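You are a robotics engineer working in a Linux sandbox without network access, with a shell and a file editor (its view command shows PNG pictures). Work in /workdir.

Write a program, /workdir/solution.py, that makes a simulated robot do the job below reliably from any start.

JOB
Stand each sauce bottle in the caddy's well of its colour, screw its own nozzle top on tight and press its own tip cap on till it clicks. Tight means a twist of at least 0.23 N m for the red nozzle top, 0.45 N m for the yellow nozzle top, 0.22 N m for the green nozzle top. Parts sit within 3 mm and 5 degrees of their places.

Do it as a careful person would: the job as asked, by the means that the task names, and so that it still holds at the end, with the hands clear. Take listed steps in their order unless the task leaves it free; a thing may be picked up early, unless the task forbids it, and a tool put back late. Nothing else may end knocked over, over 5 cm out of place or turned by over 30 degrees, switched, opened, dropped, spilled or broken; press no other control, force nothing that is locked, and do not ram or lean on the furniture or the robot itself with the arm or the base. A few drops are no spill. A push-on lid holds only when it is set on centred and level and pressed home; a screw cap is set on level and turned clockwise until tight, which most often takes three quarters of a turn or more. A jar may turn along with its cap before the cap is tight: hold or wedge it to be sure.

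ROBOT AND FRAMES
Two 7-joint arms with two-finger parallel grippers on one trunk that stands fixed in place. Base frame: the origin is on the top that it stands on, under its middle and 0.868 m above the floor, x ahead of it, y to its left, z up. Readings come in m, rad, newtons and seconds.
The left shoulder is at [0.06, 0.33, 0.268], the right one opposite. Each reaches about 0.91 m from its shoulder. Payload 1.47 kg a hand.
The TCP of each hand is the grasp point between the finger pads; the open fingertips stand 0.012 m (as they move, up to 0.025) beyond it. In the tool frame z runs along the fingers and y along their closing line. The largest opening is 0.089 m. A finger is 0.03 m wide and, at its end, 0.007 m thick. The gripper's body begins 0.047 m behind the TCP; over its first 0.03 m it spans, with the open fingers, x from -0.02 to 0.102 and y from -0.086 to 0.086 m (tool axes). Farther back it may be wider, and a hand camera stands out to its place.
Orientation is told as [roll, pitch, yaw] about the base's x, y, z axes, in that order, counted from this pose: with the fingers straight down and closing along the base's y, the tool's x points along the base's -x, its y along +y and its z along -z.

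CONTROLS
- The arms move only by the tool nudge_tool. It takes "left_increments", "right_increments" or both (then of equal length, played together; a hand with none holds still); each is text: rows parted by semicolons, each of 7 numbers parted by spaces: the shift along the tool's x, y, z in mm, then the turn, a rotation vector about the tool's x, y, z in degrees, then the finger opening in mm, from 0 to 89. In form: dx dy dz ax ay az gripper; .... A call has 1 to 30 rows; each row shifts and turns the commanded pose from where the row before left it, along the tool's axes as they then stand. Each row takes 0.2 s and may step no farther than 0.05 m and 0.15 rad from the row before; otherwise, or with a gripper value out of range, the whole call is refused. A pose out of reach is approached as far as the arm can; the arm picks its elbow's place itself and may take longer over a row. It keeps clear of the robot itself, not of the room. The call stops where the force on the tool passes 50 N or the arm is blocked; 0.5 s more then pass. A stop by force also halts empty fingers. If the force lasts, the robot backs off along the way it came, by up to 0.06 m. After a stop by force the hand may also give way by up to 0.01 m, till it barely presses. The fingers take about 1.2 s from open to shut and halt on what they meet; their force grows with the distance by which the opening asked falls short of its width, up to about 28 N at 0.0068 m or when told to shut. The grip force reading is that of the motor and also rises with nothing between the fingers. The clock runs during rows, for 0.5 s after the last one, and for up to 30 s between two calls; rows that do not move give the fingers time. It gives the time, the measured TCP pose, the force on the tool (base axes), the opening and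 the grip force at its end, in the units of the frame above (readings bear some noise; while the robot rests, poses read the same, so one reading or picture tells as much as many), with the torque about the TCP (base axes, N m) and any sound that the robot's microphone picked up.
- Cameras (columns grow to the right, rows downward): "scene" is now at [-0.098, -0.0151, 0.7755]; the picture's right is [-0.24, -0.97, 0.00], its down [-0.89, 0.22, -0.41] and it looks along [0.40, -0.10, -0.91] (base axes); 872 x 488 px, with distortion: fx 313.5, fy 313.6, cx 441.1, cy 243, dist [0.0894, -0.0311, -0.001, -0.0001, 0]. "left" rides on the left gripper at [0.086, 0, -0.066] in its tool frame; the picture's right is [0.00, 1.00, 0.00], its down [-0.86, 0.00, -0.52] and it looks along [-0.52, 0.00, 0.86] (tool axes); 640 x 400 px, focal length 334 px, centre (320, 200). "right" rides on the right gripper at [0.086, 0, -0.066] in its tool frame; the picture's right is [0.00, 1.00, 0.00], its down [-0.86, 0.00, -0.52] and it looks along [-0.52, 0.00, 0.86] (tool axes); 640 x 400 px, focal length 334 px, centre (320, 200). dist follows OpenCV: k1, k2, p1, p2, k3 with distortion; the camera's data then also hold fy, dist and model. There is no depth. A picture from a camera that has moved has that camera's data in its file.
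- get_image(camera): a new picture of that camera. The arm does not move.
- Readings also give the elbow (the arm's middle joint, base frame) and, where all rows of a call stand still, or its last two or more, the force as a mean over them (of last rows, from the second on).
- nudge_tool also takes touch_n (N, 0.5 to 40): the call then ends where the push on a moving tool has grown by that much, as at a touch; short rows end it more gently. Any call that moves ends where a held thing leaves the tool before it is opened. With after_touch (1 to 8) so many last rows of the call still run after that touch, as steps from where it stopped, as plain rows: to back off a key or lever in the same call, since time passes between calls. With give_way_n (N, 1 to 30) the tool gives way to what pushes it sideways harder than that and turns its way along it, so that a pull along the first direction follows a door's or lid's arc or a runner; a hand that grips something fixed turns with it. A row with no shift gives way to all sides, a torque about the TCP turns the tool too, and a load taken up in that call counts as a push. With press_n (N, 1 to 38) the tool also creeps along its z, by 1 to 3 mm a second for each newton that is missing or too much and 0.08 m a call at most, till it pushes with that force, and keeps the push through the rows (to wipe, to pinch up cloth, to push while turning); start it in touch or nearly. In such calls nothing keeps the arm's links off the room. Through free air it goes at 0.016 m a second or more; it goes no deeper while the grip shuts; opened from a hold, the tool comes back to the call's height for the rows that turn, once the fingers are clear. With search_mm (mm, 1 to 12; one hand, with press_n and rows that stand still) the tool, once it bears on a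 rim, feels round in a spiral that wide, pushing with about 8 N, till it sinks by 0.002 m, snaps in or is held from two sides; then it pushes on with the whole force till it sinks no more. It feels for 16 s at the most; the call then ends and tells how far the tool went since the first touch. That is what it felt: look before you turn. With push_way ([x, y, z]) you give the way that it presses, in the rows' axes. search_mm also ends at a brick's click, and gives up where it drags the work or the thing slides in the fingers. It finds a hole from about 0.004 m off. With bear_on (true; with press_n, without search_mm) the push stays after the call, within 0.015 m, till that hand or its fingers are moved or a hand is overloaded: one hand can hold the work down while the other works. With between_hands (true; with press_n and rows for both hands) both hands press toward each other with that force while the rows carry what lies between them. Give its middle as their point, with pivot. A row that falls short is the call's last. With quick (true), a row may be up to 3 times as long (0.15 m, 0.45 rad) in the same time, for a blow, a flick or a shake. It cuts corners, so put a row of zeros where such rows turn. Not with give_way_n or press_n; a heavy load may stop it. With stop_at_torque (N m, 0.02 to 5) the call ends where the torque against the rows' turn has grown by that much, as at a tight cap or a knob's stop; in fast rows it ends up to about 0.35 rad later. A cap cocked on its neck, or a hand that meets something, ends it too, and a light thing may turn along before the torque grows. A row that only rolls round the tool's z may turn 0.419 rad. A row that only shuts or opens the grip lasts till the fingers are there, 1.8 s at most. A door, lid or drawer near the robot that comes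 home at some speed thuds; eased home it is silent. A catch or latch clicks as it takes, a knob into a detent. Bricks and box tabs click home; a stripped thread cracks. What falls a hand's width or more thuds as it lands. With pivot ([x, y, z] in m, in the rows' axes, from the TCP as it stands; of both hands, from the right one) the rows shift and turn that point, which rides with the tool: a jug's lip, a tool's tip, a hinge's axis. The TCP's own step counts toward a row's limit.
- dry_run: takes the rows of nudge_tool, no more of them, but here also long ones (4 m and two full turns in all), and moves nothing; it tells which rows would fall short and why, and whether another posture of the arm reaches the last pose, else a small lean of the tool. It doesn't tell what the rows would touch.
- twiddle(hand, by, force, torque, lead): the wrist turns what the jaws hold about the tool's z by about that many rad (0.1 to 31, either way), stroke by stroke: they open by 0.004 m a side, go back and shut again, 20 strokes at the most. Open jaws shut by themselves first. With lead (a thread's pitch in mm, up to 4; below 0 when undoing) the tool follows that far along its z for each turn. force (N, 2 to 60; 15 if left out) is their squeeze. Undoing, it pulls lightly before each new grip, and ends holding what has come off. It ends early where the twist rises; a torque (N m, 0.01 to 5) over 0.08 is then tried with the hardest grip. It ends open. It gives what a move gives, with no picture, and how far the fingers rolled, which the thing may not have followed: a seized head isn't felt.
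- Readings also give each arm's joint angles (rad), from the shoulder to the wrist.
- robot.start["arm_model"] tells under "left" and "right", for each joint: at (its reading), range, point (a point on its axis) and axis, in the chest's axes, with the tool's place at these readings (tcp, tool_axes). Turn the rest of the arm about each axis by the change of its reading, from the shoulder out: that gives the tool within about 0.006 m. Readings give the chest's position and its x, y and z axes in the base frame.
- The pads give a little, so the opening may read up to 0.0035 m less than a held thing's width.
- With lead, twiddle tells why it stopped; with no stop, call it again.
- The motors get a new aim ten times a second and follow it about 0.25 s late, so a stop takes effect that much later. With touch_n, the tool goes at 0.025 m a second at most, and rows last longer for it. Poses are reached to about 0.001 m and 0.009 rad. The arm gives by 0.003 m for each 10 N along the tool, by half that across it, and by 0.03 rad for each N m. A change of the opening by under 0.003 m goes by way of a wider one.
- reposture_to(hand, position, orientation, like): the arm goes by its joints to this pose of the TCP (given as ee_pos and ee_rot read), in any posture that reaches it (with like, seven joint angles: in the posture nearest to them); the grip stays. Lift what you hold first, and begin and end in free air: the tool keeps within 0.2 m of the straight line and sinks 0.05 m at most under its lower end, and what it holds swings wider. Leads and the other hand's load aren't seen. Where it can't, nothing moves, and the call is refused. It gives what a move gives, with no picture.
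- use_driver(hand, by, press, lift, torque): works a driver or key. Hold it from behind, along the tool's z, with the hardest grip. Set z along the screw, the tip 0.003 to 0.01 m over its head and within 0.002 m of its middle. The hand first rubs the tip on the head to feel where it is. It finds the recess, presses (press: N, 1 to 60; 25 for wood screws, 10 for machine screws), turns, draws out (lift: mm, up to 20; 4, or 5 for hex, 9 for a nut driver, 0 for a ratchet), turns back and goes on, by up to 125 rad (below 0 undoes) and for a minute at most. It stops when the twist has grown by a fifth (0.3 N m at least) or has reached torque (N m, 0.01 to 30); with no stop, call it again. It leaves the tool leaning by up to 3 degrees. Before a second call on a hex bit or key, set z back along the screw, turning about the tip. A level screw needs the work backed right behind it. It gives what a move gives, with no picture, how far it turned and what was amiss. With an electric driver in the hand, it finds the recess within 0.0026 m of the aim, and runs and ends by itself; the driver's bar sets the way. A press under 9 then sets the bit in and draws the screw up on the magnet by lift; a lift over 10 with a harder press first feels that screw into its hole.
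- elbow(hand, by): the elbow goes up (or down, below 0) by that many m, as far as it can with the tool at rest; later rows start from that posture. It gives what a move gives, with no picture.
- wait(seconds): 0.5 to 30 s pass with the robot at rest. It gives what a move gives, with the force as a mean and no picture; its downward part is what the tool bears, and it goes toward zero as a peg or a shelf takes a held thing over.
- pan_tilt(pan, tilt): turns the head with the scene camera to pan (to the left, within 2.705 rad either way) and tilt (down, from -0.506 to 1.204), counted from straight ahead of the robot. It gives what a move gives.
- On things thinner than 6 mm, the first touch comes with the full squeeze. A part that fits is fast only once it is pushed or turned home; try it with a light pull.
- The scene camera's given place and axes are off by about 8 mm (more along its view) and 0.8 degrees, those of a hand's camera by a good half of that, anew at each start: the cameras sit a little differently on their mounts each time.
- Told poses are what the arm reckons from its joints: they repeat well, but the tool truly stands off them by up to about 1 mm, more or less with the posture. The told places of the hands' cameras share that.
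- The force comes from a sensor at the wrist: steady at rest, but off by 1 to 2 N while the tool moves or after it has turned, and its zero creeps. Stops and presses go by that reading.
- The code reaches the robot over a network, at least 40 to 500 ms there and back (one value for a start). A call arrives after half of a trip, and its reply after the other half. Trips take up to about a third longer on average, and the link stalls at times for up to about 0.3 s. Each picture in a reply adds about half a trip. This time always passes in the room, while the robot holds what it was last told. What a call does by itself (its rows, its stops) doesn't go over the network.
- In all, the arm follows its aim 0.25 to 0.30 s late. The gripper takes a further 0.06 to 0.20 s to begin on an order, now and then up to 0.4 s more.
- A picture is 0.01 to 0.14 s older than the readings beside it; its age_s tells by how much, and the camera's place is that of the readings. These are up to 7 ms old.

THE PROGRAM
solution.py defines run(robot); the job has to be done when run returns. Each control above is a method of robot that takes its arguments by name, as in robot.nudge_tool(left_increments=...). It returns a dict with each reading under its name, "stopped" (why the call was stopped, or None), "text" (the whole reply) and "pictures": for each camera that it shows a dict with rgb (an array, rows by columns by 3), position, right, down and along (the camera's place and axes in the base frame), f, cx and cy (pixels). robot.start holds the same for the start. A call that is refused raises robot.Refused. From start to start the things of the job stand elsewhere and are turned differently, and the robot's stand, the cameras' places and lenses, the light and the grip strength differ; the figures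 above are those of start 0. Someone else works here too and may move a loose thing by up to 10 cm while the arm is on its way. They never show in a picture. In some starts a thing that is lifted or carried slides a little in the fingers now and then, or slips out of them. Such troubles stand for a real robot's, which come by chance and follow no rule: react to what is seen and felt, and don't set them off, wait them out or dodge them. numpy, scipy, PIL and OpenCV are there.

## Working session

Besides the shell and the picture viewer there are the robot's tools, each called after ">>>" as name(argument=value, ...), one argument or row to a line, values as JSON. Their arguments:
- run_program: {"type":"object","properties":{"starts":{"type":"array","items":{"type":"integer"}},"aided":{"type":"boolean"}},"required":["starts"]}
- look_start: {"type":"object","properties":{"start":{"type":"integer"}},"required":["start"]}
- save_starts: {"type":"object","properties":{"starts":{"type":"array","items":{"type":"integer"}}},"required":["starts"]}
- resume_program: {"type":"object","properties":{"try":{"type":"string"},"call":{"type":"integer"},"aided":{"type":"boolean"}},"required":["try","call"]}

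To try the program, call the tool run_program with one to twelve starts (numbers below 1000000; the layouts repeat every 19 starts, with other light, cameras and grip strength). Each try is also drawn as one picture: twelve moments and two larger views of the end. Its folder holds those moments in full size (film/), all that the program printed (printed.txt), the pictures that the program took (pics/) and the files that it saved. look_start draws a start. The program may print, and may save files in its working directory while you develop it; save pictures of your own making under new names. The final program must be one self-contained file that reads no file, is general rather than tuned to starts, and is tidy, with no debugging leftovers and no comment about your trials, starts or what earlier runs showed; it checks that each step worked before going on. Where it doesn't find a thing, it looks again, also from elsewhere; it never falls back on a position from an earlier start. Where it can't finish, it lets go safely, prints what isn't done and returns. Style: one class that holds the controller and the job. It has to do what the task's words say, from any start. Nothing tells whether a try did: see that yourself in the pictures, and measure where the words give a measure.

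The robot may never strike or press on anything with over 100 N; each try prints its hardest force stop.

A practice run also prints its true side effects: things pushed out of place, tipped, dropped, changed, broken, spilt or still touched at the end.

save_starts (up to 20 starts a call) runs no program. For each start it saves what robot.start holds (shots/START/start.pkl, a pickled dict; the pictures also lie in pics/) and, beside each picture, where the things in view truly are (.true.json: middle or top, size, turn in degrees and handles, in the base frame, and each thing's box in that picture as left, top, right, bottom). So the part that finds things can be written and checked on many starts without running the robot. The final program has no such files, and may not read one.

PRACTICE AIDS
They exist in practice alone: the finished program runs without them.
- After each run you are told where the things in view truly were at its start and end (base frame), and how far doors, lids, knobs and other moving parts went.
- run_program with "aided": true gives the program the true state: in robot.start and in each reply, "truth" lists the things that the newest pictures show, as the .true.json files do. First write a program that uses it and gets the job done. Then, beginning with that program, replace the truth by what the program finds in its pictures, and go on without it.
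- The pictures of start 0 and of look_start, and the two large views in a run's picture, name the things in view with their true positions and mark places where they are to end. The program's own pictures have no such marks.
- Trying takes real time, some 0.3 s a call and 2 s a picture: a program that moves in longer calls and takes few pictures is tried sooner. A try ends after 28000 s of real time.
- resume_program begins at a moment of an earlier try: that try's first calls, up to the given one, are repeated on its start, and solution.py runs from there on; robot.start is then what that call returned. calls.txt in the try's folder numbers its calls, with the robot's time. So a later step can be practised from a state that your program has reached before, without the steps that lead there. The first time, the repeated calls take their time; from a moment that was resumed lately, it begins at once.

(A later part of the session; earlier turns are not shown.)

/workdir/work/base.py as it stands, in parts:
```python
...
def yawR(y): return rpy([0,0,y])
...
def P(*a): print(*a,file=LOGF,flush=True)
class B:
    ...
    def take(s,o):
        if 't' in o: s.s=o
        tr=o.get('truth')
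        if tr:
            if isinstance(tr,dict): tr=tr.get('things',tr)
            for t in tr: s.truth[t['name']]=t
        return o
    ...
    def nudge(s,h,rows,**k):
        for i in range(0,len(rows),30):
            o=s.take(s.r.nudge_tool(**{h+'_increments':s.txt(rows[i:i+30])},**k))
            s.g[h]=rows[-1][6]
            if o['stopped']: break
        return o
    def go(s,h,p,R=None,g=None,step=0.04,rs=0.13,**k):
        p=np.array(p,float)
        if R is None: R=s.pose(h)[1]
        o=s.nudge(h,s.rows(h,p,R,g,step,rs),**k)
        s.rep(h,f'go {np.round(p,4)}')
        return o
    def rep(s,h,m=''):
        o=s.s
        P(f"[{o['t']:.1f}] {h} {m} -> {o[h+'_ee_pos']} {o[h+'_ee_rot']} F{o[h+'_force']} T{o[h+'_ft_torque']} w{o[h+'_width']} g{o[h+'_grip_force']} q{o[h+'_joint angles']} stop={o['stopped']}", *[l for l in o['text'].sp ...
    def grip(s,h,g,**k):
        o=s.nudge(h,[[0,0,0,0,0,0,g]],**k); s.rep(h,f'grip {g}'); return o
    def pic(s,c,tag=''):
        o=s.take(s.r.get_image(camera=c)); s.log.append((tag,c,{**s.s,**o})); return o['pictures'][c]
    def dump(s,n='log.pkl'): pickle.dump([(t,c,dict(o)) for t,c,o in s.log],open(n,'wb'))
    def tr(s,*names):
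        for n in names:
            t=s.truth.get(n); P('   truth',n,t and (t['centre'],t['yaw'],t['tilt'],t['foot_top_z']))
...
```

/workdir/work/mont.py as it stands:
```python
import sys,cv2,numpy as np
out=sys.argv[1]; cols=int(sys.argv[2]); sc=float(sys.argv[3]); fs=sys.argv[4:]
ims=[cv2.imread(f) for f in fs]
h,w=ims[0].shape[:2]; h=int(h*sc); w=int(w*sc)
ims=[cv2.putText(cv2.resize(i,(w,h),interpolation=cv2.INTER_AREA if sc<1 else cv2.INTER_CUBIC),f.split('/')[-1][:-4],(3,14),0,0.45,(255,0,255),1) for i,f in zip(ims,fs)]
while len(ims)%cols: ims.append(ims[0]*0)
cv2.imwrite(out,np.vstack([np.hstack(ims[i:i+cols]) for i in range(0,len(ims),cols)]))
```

```bash
cd /workdir; cat runs/004_start5/out.txt | cut -c1-330; python3 work/mont.py work/m.png 3 0.7 $(ls runs/004_start5/pics/*[0-9]_[lr]*.png | tail -n +3 | head -12)
```

```text
[3.8] left go [0.318 0.096 0.25 ] -> [0.3177, 0.0967, 0.2504] [0.0, 0.004, 2.004] F[1.4, 0.8, -1.3] T[-0.1, 0.23, 0.01] w0.0888 g0.0 q[0.572, -0.438, 0.141, 2.395, 0.066, 1.178, -0.463] stop=None
[4.7] left go [0.318 0.096 0.25 ] -> [0.3181, 0.0951, 0.2492] [0.0, -0.005, 1.995] F[1.3, 0.8, -1.6] T[-0.13, 0.21, 0.01] w0.0888 g0.1 q[0.574, -0.426, 0.145, 2.386, 0.063, 1.183, -0.464] stop=None
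[5.9] left go [0.318 0.096 0.16 ] -> [0.3177, 0.0967, 0.1598] [0.002, -0.005, 1.997] F[1.1, 0.8, -1.4] T[-0.11, 0.18, 0.01] w0.0888 g0.1 q[0.571, -0.323, 0.162, 2.571, 0.065, 0.895, -0.461] stop=None
[7.2] left go [0.318 0.096 0.11 ] -> [0.3186, 0.0954, 0.1101] [0.003, 0.006, 2.005] F[1.5, 0.8, -1.3] T[-0.11, 0.25, 0.0] w0.0888 g0.2 q[0.565, -0.215, 0.173, 2.641, 0.065, 0.709, -0.45] stop=None
[9.3] left grip 0 -> [0.3186, 0.0953, 0.1106] [0.003, 0.006, 2.005] F[1.2, 0.7, -1.0] T[-0.1, 0.18, 0.01] w0.0516 g27.5 q[0.565, -0.216, 0.173, 2.641, 0.065, 0.71, -0.45] stop=None
   truth yellow sauce bottle ([0.318, 0.096, 0.073], -12.0, 0, [0.0, 0.145])
[10.6] left go [0.318 0.096 0.2  ] -> [0.3172, 0.0953, 0.1998] [0.0, 0.0, 1.998] F[1.2, 1.0, -1.6] T[-0.14, 0.19, 0.01] w0.0516 g27.2 q[0.567, -0.386, 0.161, 2.501, 0.07, 1.025, -0.463] stop=None
[12.2] left wait -> [0.3175, 0.0952, 0.1998] [-0.002, 0.0, 1.997] F[1.5, 1.0, -1.7] T[-0.13, 0.24, 0.01] w0.0516 g26.8 q[0.567, -0.386, 0.161, 2.501, 0.07, 1.023, -0.464] stop=None
[14.6] left go [ 0.285 -0.23   0.2  ] -> [0.2857, -0.2296, 0.1997] [-0.004, -0.002, 2.006] F[1.4, 1.3, -1.2] T[-0.19, 0.21, 0.0] w0.0516 g27.3 q[0.874, 0.51, 0.41, 1.475, -0.215, 1.203, 0.18] stop=None
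[15.5] left go [ 0.285 -0.23   0.175] -> [0.2846, -0.23, 0.1749] [0.002, 0.005, 1.997] F[1.3, 0.5, -1.4] T[-0.06, 0.21, 0.0] w0.0516 g27.1 q[0.895, 0.518, 0.375, 1.531, -0.202, 1.126, 0.168] stop=None
   truth yellow sauce bottle ([0.284, -0.229, 0.137], -13.0, 0, [0.064, 0.209])
[18.9] left go [ 0.285 -0.23   0.1  ] -> [0.2854, -0.2301, 0.1177] [0.002, 0.005, 1.997] F[-0.2, 0.0, 0.0] T[-0.03, 0.01, 0.0] w0.0516 g26.9 q[0.899, 0.583, 0.36, 1.602, -0.232, 0.993, 0.185] stop=stopped in row 2 (left hand): the force on the tool changed by as much as was asked; the commanded pose now lies on the row's line, a
   truth yellow sauce bottle ([0.285, -0.229, 0.08], -13.0, 0, [0.007, 0.152])
[20.3] left grip 89 -> [0.2854, -0.2302, 0.1177] [-0.005, 0.0, 1.996] F[0.1, 0.3, -0.3] T[-0.04, 0.02, 0.01] w0.0884 g0.0 q[0.904, 0.586, 0.356, 1.592, -0.237, 1.005, 0.188] stop=None
   truth yellow sauce bottle ([0.286, -0.229, 0.08], -14.0, 0, [0.007, 0.152])
[21.6] left go [ 0.285 -0.23   0.2  ] -> [0.2854, -0.23, 0.1996] [0.004, 0.002, 1.998] F[0.0, 0.0, -0.3] T[-0.01, -0.01, 0.0] w0.0884 g0.1 q[0.894, 0.503, 0.382, 1.48, -0.19, 1.194, 0.161] stop=None
   truth yellow sauce bottle ([0.286, -0.229, 0.08], -14.0, 0, [0.007, 0.152])
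[24.2] left go [0.35 0.1  0.27] -> [0.3485, 0.101, 0.2711] [0.004, 0.0, 2.0] F[-0.1, 0.2, 0.0] T[-0.03, -0.01, 0.0] w0.0884 g0.0 q[0.508, -0.37, 0.14, 2.281, 0.058, 1.23, -0.522] stop=None
[27.4] right go [ 0.213 -0.569  0.25 ] -> [0.2126, -0.5685, 0.2502] [0.004, -0.004, 1.569] F[1.1, 0.7, -1.6] T[-0.09, 0.15, 0.0] w0.0888 g0.1 q[-1.052, -0.672, 0.042, 2.559, 0.026, 1.26, 0.546] stop=None
[29.0] right go [ 0.213 -0.569  0.07 ] -> [0.2134, -0.5697, 0.0693] [-0.005, 0.001, 1.567] F[1.4, 0.5, -2.1] T[-0.08, 0.2, 0.01] w0.0888 g0.1 q[-1.033, -0.319, 0.037, 2.894, 0.026, 0.564, 0.552] stop=None
[30.3] right go [ 0.213 -0.569  0.027] -> [0.2137, -0.57, 0.0274] [0.004, -0.002, 1.576] F[1.3, 0.8, -1.7] T[-0.11, 0.2, 0.0] w0.07 g0.0 q[-1.035, -0.134, 0.038, 2.904, 0.009, 0.375, 0.559] stop=None
[32.4] right grip 0 -> [0.2135, -0.5702, 0.0276] [0.002, 0.0, 1.576] F[1.1, 0.9, -1.3] T[-0.13, 0.17, 0.0] w0.0428 g26.8 q[-1.035, -0.136, 0.037, 2.904, 0.01, 0.374, 0.557] stop=None
   truth yellow nozzle top ([0.213, -0.569, 0.025], 37.0, 0, [0.0, 0.05])
[34.3] right go [ 0.213 -0.569  0.23 ] -> [0.2125, -0.5682, 0.2295] [0.0, 0.002, 1.566] F[1.3, 0.7, -2.1] T[-0.09, 0.19, 0.0] w0.0424 g26.4 q[-1.045, -0.67, 0.038, 2.618, 0.024, 1.192, 0.55] stop=None
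   truth yellow nozzle top ([0.213, -0.568, 0.23], 38.0, 0, [0.205, 0.255])
[37.4] right go [ 0.33 -0.4   0.23] -> [0.3301, -0.3992, 0.2307] [0.0, -0.002, 3.004] F[2.1, 0.8, -2.6] T[-0.11, 0.3, 0.0] w0.0428 g26.7 q[-0.44, -0.693, 0.161, 2.621, 0.108, 1.211, -0.216] stop=None
[40.6] right go [ 0.285 -0.23   0.23 ] -> [0.2855, -0.2301, 0.229] [0.005, -0.002, -1.686] F[0.9, 0.6, -2.1] T[-0.09, 0.13, 0.0] w0.0428 g27.7 q[0.194, -0.843, 0.183, 2.702, 0.14, 1.272, -1.178] stop=None
[41.6] right go [ 0.286 -0.229  0.185] -> [0.2864, -0.2288, 0.1872] [0.005, 0.009, -1.681] F[0.4, 0.8, 3.0] T[0.0, 0.19, 0.02] w0.0428 g27.7 q[0.211, -0.81, 0.19, 2.808, 0.159, 1.131, -1.185] stop=None
   truth yellow nozzle top ([0.286, -0.229, 0.177], -146.0, 1, [0.151, 0.202])
   truth yellow sauce bottle ([0.286, -0.228, 0.08], -14.0, 1, [0.007, 0.153])
[43.7] right go [ 0.286 -0.229  0.14 ] -> [0.286, -0.2286, 0.1862] [0.007, 0.005, -1.679] F[0.1, -0.2, 0.3] T[0.03, 0.02, -0.01] w0.0428 g27.5 q[0.213, -0.81, 0.194, 2.812, 0.157, 1.127, -1.182] stop=stopped in row 1 (right hand): the force on the tool changed by as much as was asked; the commanded pose now lies on the row's lin
   truth yellow nozzle top ([0.286, -0.229, 0.176], -146.0, 3, [0.149, 0.202])
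   truth yellow sauce bottle ([0.286, -0.229, 0.08], -14.0, 0, [0.007, 0.152])
[45.3] right turn -> [0.2867, -0.2281, 0.1805] [0.002, -0.002, -2.209] F[0.6, -0.9, 5.6] T[-0.18, 0.13, 0.0] w0.0428 g26.9 q[0.098, -0.81, 0.307, 2.812, 0.241, 1.127, -0.724] stop=None
   truth yellow nozzle top ([0.286, -0.229, 0.17], -176.0, 1, [0.145, 0.196])
   truth yellow sauce bottle ([0.287, -0.228, 0.08], -17.0, 0, [0.007, 0.152])
[46.8] right turn -> [0.2865, -0.2281, 0.1802] [0.003, 0.0, -2.73] F[0.3, 0.3, 5.3] T[-0.12, 0.11, 0.02] w0.0428 g27.2 q[-0.012, -0.84, 0.408, 2.808, 0.326, 1.15, -0.279] stop=None
   truth yellow nozzle top ([0.286, -0.228, 0.17], 154.0, 0, [0.145, 0.195])
   truth yellow sauce bottle ([0.287, -0.228, 0.08], -19.0, 0, [0.007, 0.152])
[48.2] right turn -> [0.2868, -0.2287, 0.1797] [0.001, -0.002, 3.028] F[-0.4, 1.0, 5.2] T[-0.06, 0.23, 0.03] w0.0428 g27.2 q[-0.126, -0.873, 0.503, 2.8, 0.41, 1.183, 0.164] stop=None
   truth yellow nozzle top ([0.286, -0.229, 0.169], 124.0, 0, [0.144, 0.195])
   truth yellow sauce bottle ([0.287, -0.229, 0.079], -21.0, 0, [0.007, 0.152])
[49.7] right turn -> [0.2866, -0.2287, 0.1794] [0.001, -0.002, 2.508] F[0.6, 0.3, 5.8] T[-0.08, 0.17, 0.01] w0.0428 g27.2 q[-0.234, -0.922, 0.595, 2.793, 0.494, 1.223, 0.606] stop=None
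   truth yellow nozzle top ([0.286, -0.228, 0.169], 94.0, 0, [0.144, 0.194])
   truth yellow sauce bottle ([0.287, -0.228, 0.079], -22.0, 0, [0.007, 0.152])
[51.3] right turn -> [0.2863, -0.2288, 0.1792] [0.002, -0.003, 1.981] F[-0.7, -0.7, 5.5] T[-0.13, 0.16, 0.05] w0.0428 g27.4 q[-0.34, -0.983, 0.675, 2.784, 0.578, 1.278, 1.051] stop=None
   truth yellow nozzle top ([0.286, -0.228, 0.169], 64.0, 0, [0.144, 0.194])
   truth yellow sauce bottle ([0.286, -0.228, 0.079], -33.0, 0, [0.007, 0.152])
[52.8] right turn -> [0.2865, -0.2287, 0.179] [0.002, -0.005, 1.459] F[-0.3, 0.1, 5.5] T[0.01, 0.11, 0.03] w0.0428 g27.2 q[-0.442, -1.052, 0.749, 2.775, 0.658, 1.337, 1.494] stop=None
   truth yellow nozzle top ([0.287, -0.228, 0.169], 34.0, 0, [0.144, 0.194])
   truth yellow sauce bottle ([0.287, -0.228, 0.079], -43.0, 0, [0.007, 0.152])
[54.2] right turn -> [0.2864, -0.2285, 0.1788] [0.004, -0.002, 0.934] F[-1.7, -1.2, 6.3] T[0.01, -0.04, 0.03] w0.0428 g27.2 q[-0.538, -1.133, 0.812, 2.763, 0.733, 1.408, 1.943] stop=None
   truth yellow nozzle top ([0.287, -0.228, 0.168], 4.0, 0, [0.143, 0.194])
   truth yellow sauce bottle ([0.287, -0.228, 0.079], -54.0, 0, [0.007, 0.152])
[55.7] right turn -> [0.2863, -0.2285, 0.1785] [0.004, 0.0, 0.41] F[-2.1, -1.4, 7.4] T[0.01, -0.1, 0.03] w0.0428 g27.2 q[-0.628, -1.22, 0.86, 2.752, 0.799, 1.487, 2.396] stop=None
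   truth yellow nozzle top ([0.287, -0.228, 0.168], -26.0, 0, [0.143, 0.193])
   truth yellow sauce bottle ([0.286, -0.228, 0.08], -57.0, 0, [0.007, 0.152])
```

View /workdir/work/m.png

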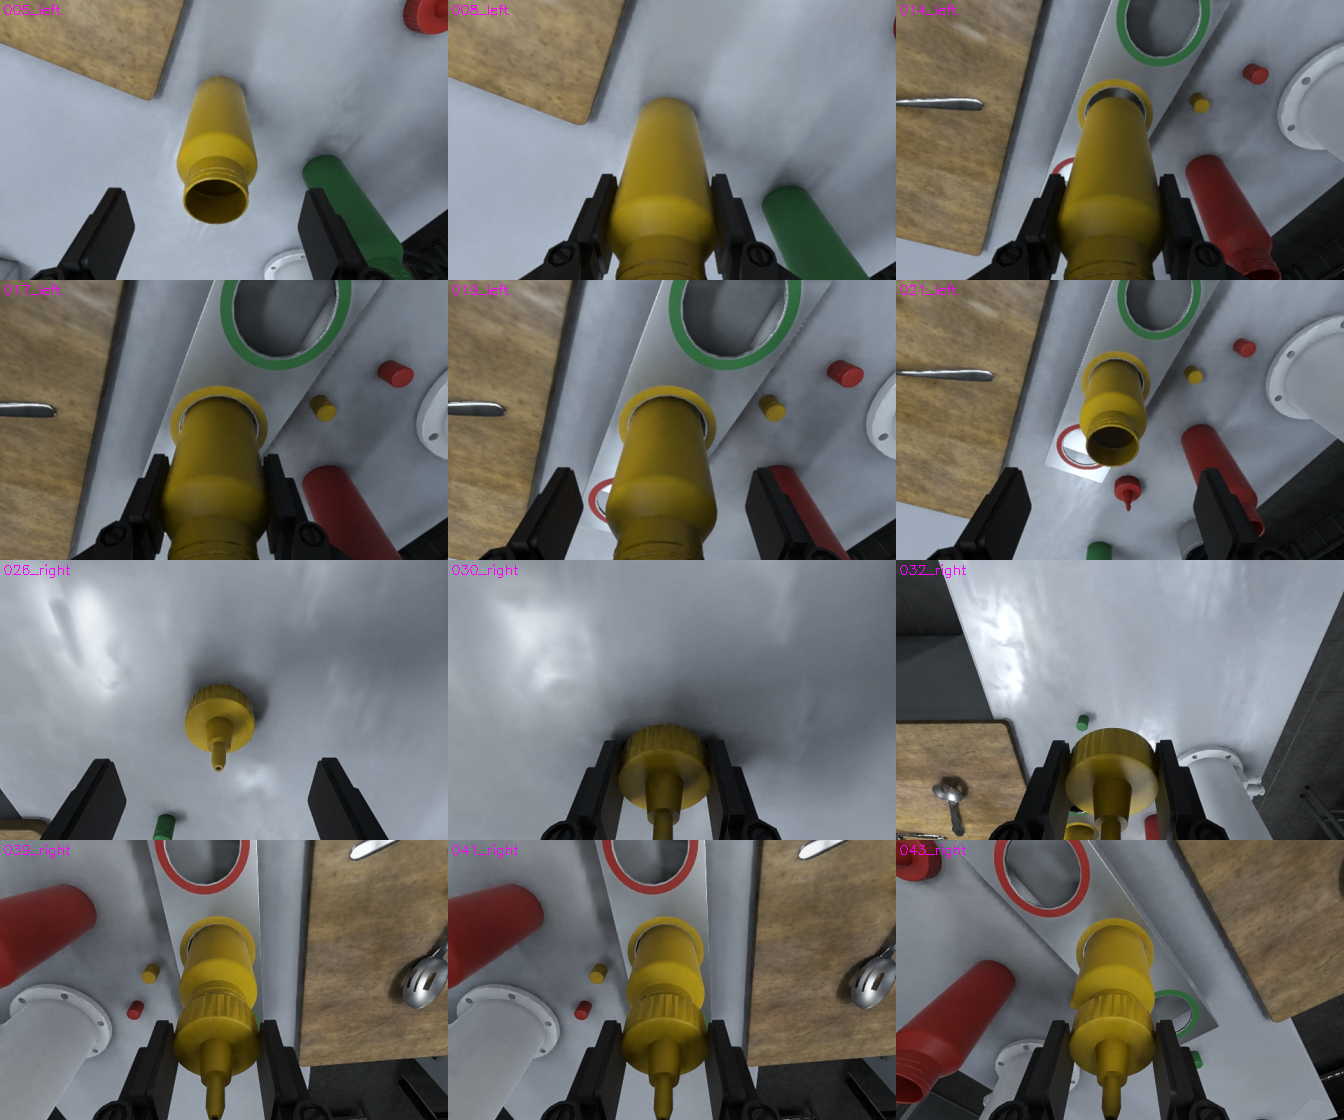

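```bash
cd /workdir; grep -h "stop=stopped" runs/004_start5/out.txt | sed 's/.*stop=//' | head -1; tail -3 runs/004_start5/calls.txt | cut -c1-200; python3 - <<'E'
s=open('work/base.py').read()
s=s.replace("stop={o['stopped']}\"","stop={(o['stopped'] or '')[:110]}\"")
open('work/base.py','w').write(s)
E
cat > work/e3.py <<'E'
def run(robot):
    b=B(robot); b.g['right']=0
    B_,T_,C_='yellow sauce bottle','yellow nozzle top','yellow tip cap'
    b.grip('right',60)
    b.nudge('right',[[0,0,0,0,0,-20,60]]*14); b.grip('right',0); b.pic('right'); b.tr(T_,B_)
    for f in [10,10,20,20,30,30,38,38]:
        b.nudge('right',[[0,0,0,0,0,7.5,0]]*4,press_n=f); b.rep('right','turn'); b.pic('right'); b.tr(T_,B_)
    o=b.take(robot.twiddle(hand='right',by=6,force=40,torque=0.5,lead=3)); b.rep('right','twiddle'); b.pic('right'); b.tr(T_,B_)
    o=b.take(robot.twiddle(hand='right',by=6,force=40,torque=0.5,lead=3)); b.rep('right','twiddle'); b.pic('right'); b.tr(T_,B_)
    P(robot.dry_run(right_increments='0 0 -100 0 0 0 80; 300 0 0 0 0 0 80; 1000 0 0 0 0 0 80'))
    P(robot.dry_run(right_increments='0 0 -100 0 0 0 80'))
    b.dump()
E
cat work/base.py work/e3.py > solution.py
```

```text
stopped in row 2 (left hand): the force on the tool changed by as much as was asked; the commanded pose now lies on the row's line, as far along as the tool got stopped in row 2 (left hand): the force on the tool changed by as much as was asked; the commanded pose now lies on the row's line, as far along as the tool got
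48 54.3 s get_image
49 55.7 s nudge_tool
50 55.8 s get_image
```

>>> resume_program(
  try="004_start5",
  call=49,
  aided=true,
)

```text
start 5: the program ran to its end; ended at 137 s after 26 calls; force stops 0; side effects: none; picture: runs/005_start5/film.png
truly, at the start (base frame, m): red sauce bottle middle [0.136, -0.185, 0.073], turned 6.0 degrees; yellow sauce bottle middle [0.318, 0.096, 0.073], turned -12.0 degrees; green sauce bottle middle [0.161, 0.13, 0.073], turned 33.0 degrees; red nozzle top middle [0.188, -0.058, 0.025], turned 81.0 degrees; red tip cap middle [0.167, -0.314, 0.011], turned 45.0 degrees; yellow nozzle top middle [0.213, -0.569, 0.025], turned 37.0 degrees; yellow tip cap middle [0.201, -0.264, 0.011], turned 7.0 degrees; green nozzle top middle [0.273, -0.705, 0.025], turned 123.0 degrees; green tip cap middle [0.265, -0.448, 0.011], turned 140.0 degrees; fork middle [0.498, -0.134, 0.022], turned 20.0 degrees; bottle caddy middle [0.285, -0.23, 0.026], turned -90.0 degrees; fork middle [0.59, -0.021, 0.025], turned 68.0 degrees; slotted spoon middle [0.53, -0.247, 0.022], turned -105.0 degrees; large wooden board middle [0.605, -0.163, 0.006], turned -90.0 degrees; fork middle [0.641, -0.002, 0.022], turned 144.0 degrees; fork middle [0.658, -0.125, 0.022], turned -34.0 degrees
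truly, at the end (base frame, m): red sauce bottle middle [0.136, -0.185, 0.073], turned 6.0 degrees; yellow sauce bottle middle [0.286, -0.229, 0.08], turned -28.0 degrees; green sauce bottle middle [0.161, 0.13, 0.073], turned 33.0 degrees; red nozzle top middle [0.188, -0.058, 0.025], turned 81.0 degrees; red tip cap middle [0.167, -0.314, 0.011], turned 45.0 degrees; yellow nozzle top middle [0.286, -0.229, 0.166], turned 124.0 degrees; yellow tip cap middle [0.201, -0.264, 0.011], turned 7.0 degrees; green tip cap middle [0.265, -0.448, 0.011], turned 140.0 degrees; bottle caddy middle [0.285, -0.23, 0.026], turned -90.0 degrees; slotted spoon middle [0.53, -0.247, 0.022], turned -105.0 degrees; fork middle [0.498, -0.134, 0.022], turned 20.0 degrees; large wooden board middle [0.605, -0.163, 0.006], turned -90.0 degrees; fork middle [0.59, -0.021, 0.025], turned 68.0 degrees; fork middle [0.641, -0.002, 0.022], turned 144.0 degrees; fork middle [0.658, -0.125, 0.022], turned -34.0 degrees; spoon middle [0.678, -0.172, 0.018], turned -15.0 degrees
```

```bash
cd /workdir; cat runs/005_start5/out.txt | sed 's/ q\[[^]]*\]//' | cut -c1-900
```

```text
[57.3] right grip 60 -> [0.2861, -0.2286, 0.1787] [0.005, 0.0, 0.407] F[-1.3, -0.6, 1.9] T[0.08, -0.2, -0.01] w0.0596 g0.0 stop=
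[62.9] right grip 0 -> [0.2862, -0.229, 0.1774] [0.0, 0.005, -0.983] F[-0.5, 0.0, 1.5] T[-0.02, -0.08, 0.0] w0.0424 g27.0 stop=
   truth yellow nozzle top ([0.286, -0.228, 0.168], -26.0, 0, [0.143, 0.193])
   truth yellow sauce bottle ([0.286, -0.228, 0.08], -57.0, 0, [0.007, 0.152])
[64.5] right turn -> [0.2871, -0.2286, 0.1769] [-0.003, 0.0, -1.506] F[-2.2, -2.0, 9.7] T[-0.09, 0.34, 0.04] w0.0424 g26.6 stop=
   truth yellow nozzle top ([0.287, -0.228, 0.168], -56.0, 0, [0.143, 0.193])
   truth yellow sauce bottle ([0.286, -0.228, 0.08], -59.0, 0, [0.007, 0.152])
[66.0] right turn -> [0.287, -0.2286, 0.1765] [-0.001, -0.002, -2.028] F[-1.3, -1.6, 10.1] T[-0.11, 0.17, 0.03] w0.0424 g27.2 stop=
   truth yellow nozzle top ([0.287, -0.228, 0.168], -86.0, 0, [0.142, 0.193])
   truth yellow sauce bottle ([0.287, -0.228, 0.079], -60.0, 1, [0.007, 0.152])
[67.4] right turn -> [0.2884, -0.228, 0.1762] [0.0, 0.007, -2.551] F[-2.1, -2.4, 18.9] T[-0.02, 0.18, 0.04] w0.0424 g27.6 stop=
   truth yellow nozzle top ([0.289, -0.227, 0.167], -116.0, 1, [0.141, 0.193])
   truth yellow sauce bottle ([0.287, -0.228, 0.08], -61.0, 1, [0.006, 0.153])
[68.9] right turn -> [0.2885, -0.2282, 0.1759] [0.005, 0.007, -3.073] F[-2.7, -1.9, 19.2] T[-0.29, 0.2, 0.04] w0.0424 g27.0 stop=
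   truth yellow nozzle top ([0.29, -0.228, 0.167], -146.0, 1, [0.141, 0.193])
   truth yellow sauce bottle ([0.287, -0.228, 0.08], -61.0, 2, [0.006, 0.153])
[70.4] right turn -> [0.2893, -0.2277, 0.1751] [0.003, 0.007, 2.686] F[-6.2, -3.6, 30.5] T[-0.56, 0.38, 0.04] w0.0424 g27.8 stop=
   truth yellow nozzle top ([0.29, -0.228, 0.167], -176.0, 2, [0.141, 0.192])
   truth yellow sauce bottle ([0.288, -0.228, 0.08], -62.0, 2, [0.006, 0.153])
[71.9] right turn -> [0.2891, -0.2274, 0.1746] [0.004, 0.005, 2.166] F[-6.9, -3.8, 30.9] T[-0.37, 0.53, 0.04] w0.0424 g27.2 stop=
   truth yellow nozzle top ([0.29, -0.228, 0.166], 154.0, 2, [0.141, 0.192])
   truth yellow sauce bottle ([0.287, -0.228, 0.08], -62.0, 2, [0.006, 0.153])
[73.3] right turn -> [0.29, -0.2276, 0.1738] [-0.004, 0.0, 1.641] F[-6.4, -5.0, 37.7] T[-0.15, 0.45, 0.04] w0.0428 g27.9 stop=
   truth yellow nozzle top ([0.29, -0.228, 0.166], 123.0, 2, [0.14, 0.192])
   truth yellow sauce bottle ([0.288, -0.228, 0.079], -63.0, 2, [0.006, 0.153])
[74.8] right turn -> [0.2903, -0.2272, 0.1734] [-0.011, -0.005, 1.115] F[-5.4, -3.2, 36.5] T[-0.16, 0.14, 0.04] w0.0428 g28.0 stop=
   truth yellow nozzle top ([0.291, -0.228, 0.166], 93.0, 2, [0.14, 0.191])
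   truth yellow sauce bottle ([0.288, -0.228, 0.08], -64.0, 2, [0.006, 0.153])
[106.6] right twiddle -> [0.2845, -0.2312, 0.1734] [-0.005, -0.003, 1.393] F[0.0, 0.4, 0.8] T[-0.06, 0.01, 0.0] w0.0636 g0.0 stop= fingers rolled: 6.004 strokes: 3
   truth yellow nozzle top ([0.284, -0.23, 0.166], 109.0, 0, [0.141, 0.191])
   truth yellow sauce bottle ([0.284, -0.23, 0.08], -46.0, 0, [0.007, 0.152])
[137.0] right twiddle -> [0.2851, -0.2302, 0.1727] [-0.01, -0.003, 1.674] F[0.3, 0.2, 0.5] T[-0.03, 0.04, 0.0] w0.0636 g0.1 stop= fingers rolled: 6.004 strokes: 3
   truth yellow nozzle top ([0.286, -0.229, 0.166], 124.0, 0, [0.141, 0.191])
   truth yellow sauce bottle ([0.286, -0.229, 0.08], -28.0, 0, [0.007, 0.152])
{'stopped': None, 'text': 'right hand would fall short: row 3 (row 3: the arm is stretched; short by 0.592 m and 0.0 rad; no clear posture reaches the last pose from here)', 'right hand would fall short': 'row 3 (row 3: the arm is stretched; short by 0.592 m and 0.0 rad; no clear posture reaches the last pose from here)', 'truth': [{'name': 'red sauce bottle', 'centre': [0.136, -0.185, 0.073], 'size': [0.052, 0.052, 0.145], 'yaw': 6.0, 'tilt': 0, 'foot_top_z': [0.0, 0.145]}, {'name': 'yellow sauce bottle', 'centre': [0.286, -0.229, 0.08], 'size': [0.052, 0.052, 0.145], 'yaw': -28.0, 'tilt': 0, 'foot_top_z': [0.007, 0.152]}, {'name': 'green sauce bottle', 'centre': [0.161, 0.13, 0.073], 'size': [0.052, 0.052, 0.145], 'yaw': 33.0, 'tilt': 0, 'foot_top_z': [0.0, 0.145]}, {'name': 'red nozzle top', 'centre': [0.188, -0.058, 0.025], 'size': [0.043, 0.043, 0.05], 'yaw': 81.0, 'tilt': 0, 'foot_
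{'stopped': None, 'text': 'every row is in reach', 'every row is in reach': '', 'truth': [{'name': 'red sauce bottle', 'centre': [0.136, -0.185, 0.073], 'size': [0.052, 0.052, 0.145], 'yaw': 6.0, 'tilt': 0, 'foot_top_z': [0.0, 0.145]}, {'name': 'yellow sauce bottle', 'centre': [0.286, -0.229, 0.08], 'size': [0.052, 0.052, 0.145], 'yaw': -28.0, 'tilt': 0, 'foot_top_z': [0.007, 0.152]}, {'name': 'green sauce bottle', 'centre': [0.161, 0.13, 0.073], 'size': [0.052, 0.052, 0.145], 'yaw': 33.0, 'tilt': 0, 'foot_top_z': [0.0, 0.145]}, {'name': 'red nozzle top', 'centre': [0.188, -0.058, 0.025], 'size': [0.043, 0.043, 0.05], 'yaw': 81.0, 'tilt': 0, 'foot_top_z': [0.0, 0.05]}, {'name': 'red tip cap', 'centre': [0.167, -0.314, 0.011], 'size': [0.017, 0.017, 0.021], 'yaw': 45.0, 'tilt': 0, 'foot_top_z': [0.0, 0.021]}, {'name': 'yellow nozzle top', 'centre': [0.286, -0.229, 0.166], 'size': [0.043, 
```

```bash
cd /workdir; tail -4 runs/005_start5/calls.txt | cut -c1-200; cat > work/e3.py <<'E'
def run(robot):
    b=B(robot); b.g['right']=63
    B_,T_,C_='yellow sauce bottle','yellow nozzle top','yellow tip cap'
    for k in range(2):
        b.grip('right',63)
        y=b.s['right_joint angles'][6]
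        n=int((y+1.0)/0.35)
        if n>0: b.nudge('right',[[0,0,0,0,0,-20,63]]*n)
        b.grip('right',0); b.pic('right'); b.tr(T_,B_)
        for f in [20,20,38,38,38,38,38]:
            b.nudge('right',[[0,0,0,0,0,5,0]]*6,press_n=f); b.rep('right','turn'); b.pic('right'); b.tr(T_,B_)
    b.dump()
E
cat work/base.py work/e3.py > solution.py
```

```text
72 137.0 s twiddle
73 137.1 s get_image
74 137.2 s dry_run
75 137.2 s dry_run
```

>>> resume_program(
  try="005_start5",
  call=73,
  aided=true,
)

```text
start 5: the program ran to its end; ended at 175 s after 36 calls; force stops 0; side effects: yellow sauce bottle is still touched; yellow sauce nozzle is still touched; picture: runs/006_start5/film.png
truly, at the start (base frame, m): red sauce bottle middle [0.136, -0.185, 0.073], turned 6.0 degrees; yellow sauce bottle middle [0.318, 0.096, 0.073], turned -12.0 degrees; green sauce bottle middle [0.161, 0.13, 0.073], turned 33.0 degrees; red nozzle top middle [0.188, -0.058, 0.025], turned 81.0 degrees; red tip cap middle [0.167, -0.314, 0.011], turned 45.0 degrees; yellow nozzle top middle [0.213, -0.569, 0.025], turned 37.0 degrees; yellow tip cap middle [0.201, -0.264, 0.011], turned 7.0 degrees; green nozzle top middle [0.273, -0.705, 0.025], turned 123.0 degrees; green tip cap middle [0.265, -0.448, 0.011], turned 140.0 degrees; fork middle [0.498, -0.134, 0.022], turned 20.0 degrees; bottle caddy middle [0.285, -0.23, 0.026], turned -90.0 degrees; fork middle [0.59, -0.021, 0.025], turned 68.0 degrees; slotted spoon middle [0.53, -0.247, 0.022], turned -105.0 degrees; large wooden board middle [0.605, -0.163, 0.006], turned -90.0 degrees; fork middle [0.641, -0.002, 0.022], turned 144.0 degrees; fork middle [0.658, -0.125, 0.022], turned -34.0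 degrees
truly, at the end (base frame, m): red sauce bottle middle [0.136, -0.185, 0.073], turned 6.0 degrees; yellow sauce bottle middle [0.288, -0.228, 0.08], turned 133.0 degrees; green sauce bottle middle [0.161, 0.13, 0.073], turned 33.0 degrees; red nozzle top middle [0.188, -0.058, 0.025], turned 81.0 degrees; yellow nozzle top middle [0.291, -0.228, 0.163], turned 68.0 degrees; yellow tip cap middle [0.201, -0.264, 0.011], turned 7.0 degrees; green nozzle top middle [0.273, -0.705, 0.025], turned 123.0 degrees; bottle caddy middle [0.285, -0.23, 0.026], turned -90.0 degrees; fork middle [0.498, -0.134, 0.022], turned 20.0 degrees; slotted spoon middle [0.53, -0.247, 0.022], turned -105.0 degrees; large wooden board middle [0.605, -0.163, 0.006], turned -90.0 degrees; fork middle [0.59, -0.021, 0.025], turned 68.0 degrees; fork middle [0.641, -0.002, 0.022], turned 144.0 degrees; fork middle [0.658, -0.125, 0.022], turned -34.0 degrees; spoon middle [0.678, -0.172, 0.018], turned -15.0 degrees
```

```bash
cd /workdir; cat > work/show.sh <<'E'
#!/bin/bash
cat $1/out.txt | sed 's/ q\[[^]]*\]//; s/ stop=$//' | awk '/^   truth/{sub(/^   truth [a-z]* [a-z]* /," |");printf "%s",$0;next}{printf "\n%s",$0}' | cut -c1-${2:-330}; echo
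E
chmod +x work/show.sh; work/show.sh runs/006_start5
```

```text
[137.9] right grip 63 -> [0.2853, -0.2302, 0.1729] [-0.011, -0.003, 1.674] F[0.3, 0.4, 0.6] T[-0.06, 0.04, 0.0] w0.0636 g0.0
[142.1] right grip 0 -> [0.2856, -0.2305, 0.1734] [0.005, 0.011, -2.166] F[0.8, 0.4, 0.1] T[-0.05, 0.13, 0.0] w0.0428 g27.4 |top ([0.286, -0.23, 0.166], 124.0, 0, [0.141, 0.191]) |bottle ([0.286, -0.23, 0.08], -28.0, 0, [0.007, 0.152])
[143.9] right turn -> [0.2883, -0.2286, 0.173] [0.0, 0.011, -2.688] F[-5.8, -0.3, 21.0] T[-0.09, 0.28, 0.03] w0.0428 g28.4 |top ([0.29, -0.228, 0.165], 95.0, 1, [0.14, 0.191]) |bottle ([0.288, -0.228, 0.08], -32.0, 1, [0.006, 0.153])
[145.8] right turn -> [0.2878, -0.2287, 0.1727] [0.006, 0.019, 3.073] F[-3.3, -1.4, 18.7] T[-0.38, 0.2, 0.04] w0.0428 g27.4 |top ([0.289, -0.229, 0.165], 65.0, 1, [0.14, 0.191]) |bottle ([0.287, -0.228, 0.08], -33.0, 1, [0.006, 0.153])
[147.7] right turn -> [0.2901, -0.2283, 0.1716] [-0.011, 0.019, 2.553] F[-8.1, -1.9, 36.3] T[-0.52, 0.39, 0.04] w0.0428 g27.7 |top ([0.292, -0.229, 0.165], 35.0, 2, [0.139, 0.191]) |bottle ([0.288, -0.228, 0.08], -33.0, 2, [0.006, 0.154])
[149.6] right turn -> [0.29, -0.228, 0.1706] [-0.014, 0.009, 2.028] F[-9.6, -2.3, 39.8] T[-0.42, 0.52, 0.04] w0.0432 g27.8 |top ([0.291, -0.229, 0.165], 5.0, 2, [0.139, 0.19]) |bottle ([0.288, -0.228, 0.08], -34.0, 2, [0.006, 0.154])
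[151.4] right turn -> [0.2896, -0.2276, 0.1701] [-0.015, -0.003, 1.503] F[-8.1, -2.1, 36.4] T[-0.18, 0.38, 0.05] w0.0432 g27.9 |top ([0.29, -0.228, 0.164], -26.0, 2, [0.138, 0.19]) |bottle ([0.288, -0.228, 0.08], -34.0, 2, [0.006, 0.153])
[153.3] right turn -> [0.2898, -0.2275, 0.1696] [-0.016, -0.019, 0.982] F[-7.4, -1.2, 36.8] T[0.01, 0.19, 0.05] w0.0432 g28.1 |top ([0.29, -0.228, 0.164], -56.0, 2, [0.138, 0.19]) |bottle ([0.288, -0.228, 0.08], -35.0, 2, [0.006, 0.153])
[155.2] right turn -> [0.2906, -0.2275, 0.1686] [-0.005, -0.023, 0.454] F[-7.4, -2.1, 38.8] T[-0.08, 0.05, 0.05] w0.0428 g27.9 |top ([0.291, -0.228, 0.163], -86.0, 2, [0.138, 0.189]) |bottle ([0.288, -0.228, 0.08], -36.0, 2, [0.006, 0.153])
[157.4] right grip 63 -> [0.2903, -0.2278, 0.1691] [-0.005, -0.019, 0.452] F[-0.8, -0.4, 1.7] T[0.04, -0.12, 0.01] w0.0628 g0.0
[161.9] right grip 0 -> [0.2856, -0.2302, 0.1512] [0.002, 0.012, -2.337] F[0.2, 0.5, -0.1] T[-0.06, 0.02, 0.0] w0.042 g26.4 |top ([0.287, -0.229, 0.163], -86.0, 0, [0.138, 0.188]) |bottle ([0.287, -0.229, 0.08], -36.0, 0, [0.007, 0.152])
[163.9] right turn -> [0.2879, -0.2287, 0.1512] [-0.005, 0.012, -2.86] F[-6.1, -0.8, 20.6] T[0.03, 0.36, 0.15] w0.042 g27.4 |top ([0.289, -0.228, 0.163], -116.0, 1, [0.138, 0.189]) |bottle ([0.287, -0.228, 0.08], -59.0, 1, [0.006, 0.153])
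[165.8] right turn -> [0.2882, -0.2289, 0.1513] [-0.003, 0.016, 2.903] F[-5.8, -1.1, 20.9] T[-0.31, 0.26, 0.29] w0.042 g27.0 |top ([0.29, -0.229, 0.163], -146.0, 1, [0.138, 0.189]) |bottle ([0.288, -0.228, 0.08], -86.0, 1, [0.006, 0.153])
[167.7] right turn -> [0.2893, -0.2295, 0.1503] [0.002, 0.019, 2.393] F[-10.3, -7.9, 38.8] T[-0.69, 0.59, 0.48] w0.0428 g27.8 |top ([0.289, -0.23, 0.163], -172.0, 1, [0.137, 0.189]) |bottle ([0.288, -0.228, 0.079], -111.0, 1, [0.006, 0.153])
[169.5] right turn -> [0.288, -0.229, 0.1499] [0.002, 0.002, 1.867] F[-11.3, -5.5, 38.1] T[-0.47, 0.96, 0.47] w0.0428 g27.3 |top ([0.288, -0.228, 0.163], 158.0, 0, [0.138, 0.188]) |bottle ([0.287, -0.228, 0.079], -141.0, 0, [0.006, 0.152])
[171.4] right turn -> [0.2877, -0.2286, 0.15] [0.002, -0.002, 1.345] F[-14.1, -5.0, 39.8] T[-0.09, 0.76, 0.53] w0.0428 g27.9 |top ([0.289, -0.227, 0.163], 127.0, 1, [0.138, 0.188]) |bottle ([0.288, -0.228, 0.079], -171.0, 1, [0.006, 0.152])
[173.3] right turn -> [0.2877, -0.2284, 0.1503] [0.0, -0.011, 0.826] F[-11.7, -4.3, 37.6] T[-0.07, 0.53, 0.44] w0.0428 g28.0 |top ([0.289, -0.227, 0.163], 96.0, 1, [0.138, 0.189]) |bottle ([0.288, -0.228, 0.079], 159.0, 1, [0.006, 0.153])
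[175.2] right turn -> [0.2896, -0.2276, 0.1503] [-0.002, -0.023, 0.293] F[-7.2, -3.5, 36.0] T[0.02, 0.0, 0.38] w0.0436 g28.0 |top ([0.291, -0.228, 0.163], 68.0, 2, [0.138, 0.189]) |bottle ([0.288, -0.228, 0.08], 133.0, 2, [0.006, 0.153])
```

```bash
cd /workdir; sed -n '88,96p' runs/006_start5/calls.txt | cut -c1-200; cat > work/e3.py <<'E'
def run(robot):
    b=B(robot); b.g['right']=0
    B_,T_,C_='yellow sauce bottle','yellow nozzle top','yellow tip cap'
    b.grip('right',63)
    b.nudge('right',[[0,0,-20,0,0,0,63]]*2); b.rep('right','up 40')
    def regrip():
        b.go('right',[0.285,-0.23,0.20],yawR(b.s['right_ee_rot'][2]),g=63)
        y=b.s['right_joint angles'][6]
        n=int((y+1.0)/0.35)
        if n>0: b.nudge('right',[[0,0,0,0,0,-20,63]]*n)
        b.go('right',[0.285,-0.23,0.163],yawR(b.s['right_ee_rot'][2]),g=63)
        b.grip('right',0); b.pic('right'); b.tr(T_,B_)
    for f,lat in [(20,0),(38,0),(20,5),(20,8),(30,6),(30,8),(36,8),(30,10)]:
        regrip(); P('\nf,lat',f,lat)
        b.nudge('right',[[0,lat/3,0,0,0,0,0]]*3+[[0,0,0,0,0,0,0]]*3,press_n=f); b.rep('right','lean'); b.pic('right'); b.tr(T_,B_)
        for k in range(3):
            b.nudge('right',[[0,0,0,0,0,2,0]]*5,press_n=f); b.rep('right','turn'); b.pic('right'); b.tr(T_,B_)
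        b.nudge('right',[[0,-lat,-f*0.3,0,0,0,0]]); b.rep('right','unload')
        b.grip('right',63)
        b.nudge('right',[[0,0,-20,0,0,0,63]]*2); b.rep('right','up 40'); b.pic('right'); b.tr(T_,B_)
    b.dump()
E
cat work/base.py work/e3.py > solution.py
```

```text
88 153.3 s nudge_tool
89 153.4 s get_image
90 155.2 s nudge_tool
91 155.3 s get_image
92 157.4 s nudge_tool
93 160.0 s nudge_tool
94 161.9 s nudge_tool
95 162.0 s get_image
96 163.9 s nudge_tool
```

>>> resume_program(
  try="006_start5",
  call=90,
  aided=true,
)

```text
start 5: the program ran to its end; ended at 281 s after 138 calls; force stops 0; side effects: none; picture: runs/007_start5/film.png
truly, at the start (base frame, m): red sauce bottle middle [0.136, -0.185, 0.073], turned 6.0 degrees; yellow sauce bottle middle [0.318, 0.096, 0.073], turned -12.0 degrees; green sauce bottle middle [0.161, 0.13, 0.073], turned 33.0 degrees; red nozzle top middle [0.188, -0.058, 0.025], turned 81.0 degrees; red tip cap middle [0.167, -0.314, 0.011], turned 45.0 degrees; yellow nozzle top middle [0.213, -0.569, 0.025], turned 37.0 degrees; yellow tip cap middle [0.201, -0.264, 0.011], turned 7.0 degrees; green nozzle top middle [0.273, -0.705, 0.025], turned 123.0 degrees; green tip cap middle [0.265, -0.448, 0.011], turned 140.0 degrees; fork middle [0.498, -0.134, 0.022], turned 20.0 degrees; bottle caddy middle [0.285, -0.23, 0.026], turned -90.0 degrees; fork middle [0.59, -0.021, 0.025], turned 68.0 degrees; slotted spoon middle [0.53, -0.247, 0.022], turned -105.0 degrees; large wooden board middle [0.605, -0.163, 0.006], turned -90.0 degrees; fork middle [0.641, -0.002, 0.022], turned 144.0 degrees; fork middle [0.658, -0.125, 0.022], turned -34.0 degrees
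truly, at the end (base frame, m): red sauce bottle middle [0.136, -0.185, 0.073], turned 6.0 degrees; yellow sauce bottle middle [0.286, -0.23, 0.08], turned -173.0 degrees; green sauce bottle middle [0.161, 0.13, 0.073], turned 33.0 degrees; red nozzle top middle [0.188, -0.058, 0.025], turned 81.0 degrees; red tip cap middle [0.167, -0.314, 0.011], turned 45.0 degrees; yellow nozzle top middle [0.286, -0.23, 0.162], turned 48.0 degrees; yellow tip cap middle [0.201, -0.264, 0.011], turned 7.0 degrees; green nozzle top middle [0.273, -0.705, 0.025], turned 123.0 degrees; green tip cap middle [0.265, -0.448, 0.011], turned 140.0 degrees; bottle caddy middle [0.286, -0.23, 0.026], turned -90.0 degrees; fork middle [0.498, -0.134, 0.022], turned 20.0 degrees; slotted spoon middle [0.53, -0.247, 0.022], turned -105.0 degrees; fork middle [0.59, -0.021, 0.025], turned 68.0 degrees; large wooden board middle [0.605, -0.163, 0.006], turned -90.0 degrees; fork middle [0.641, -0.002, 0.022], turned 144.0 degrees; fork middle [0.658, -0.125, 0.022], turned -34.0 degrees
```

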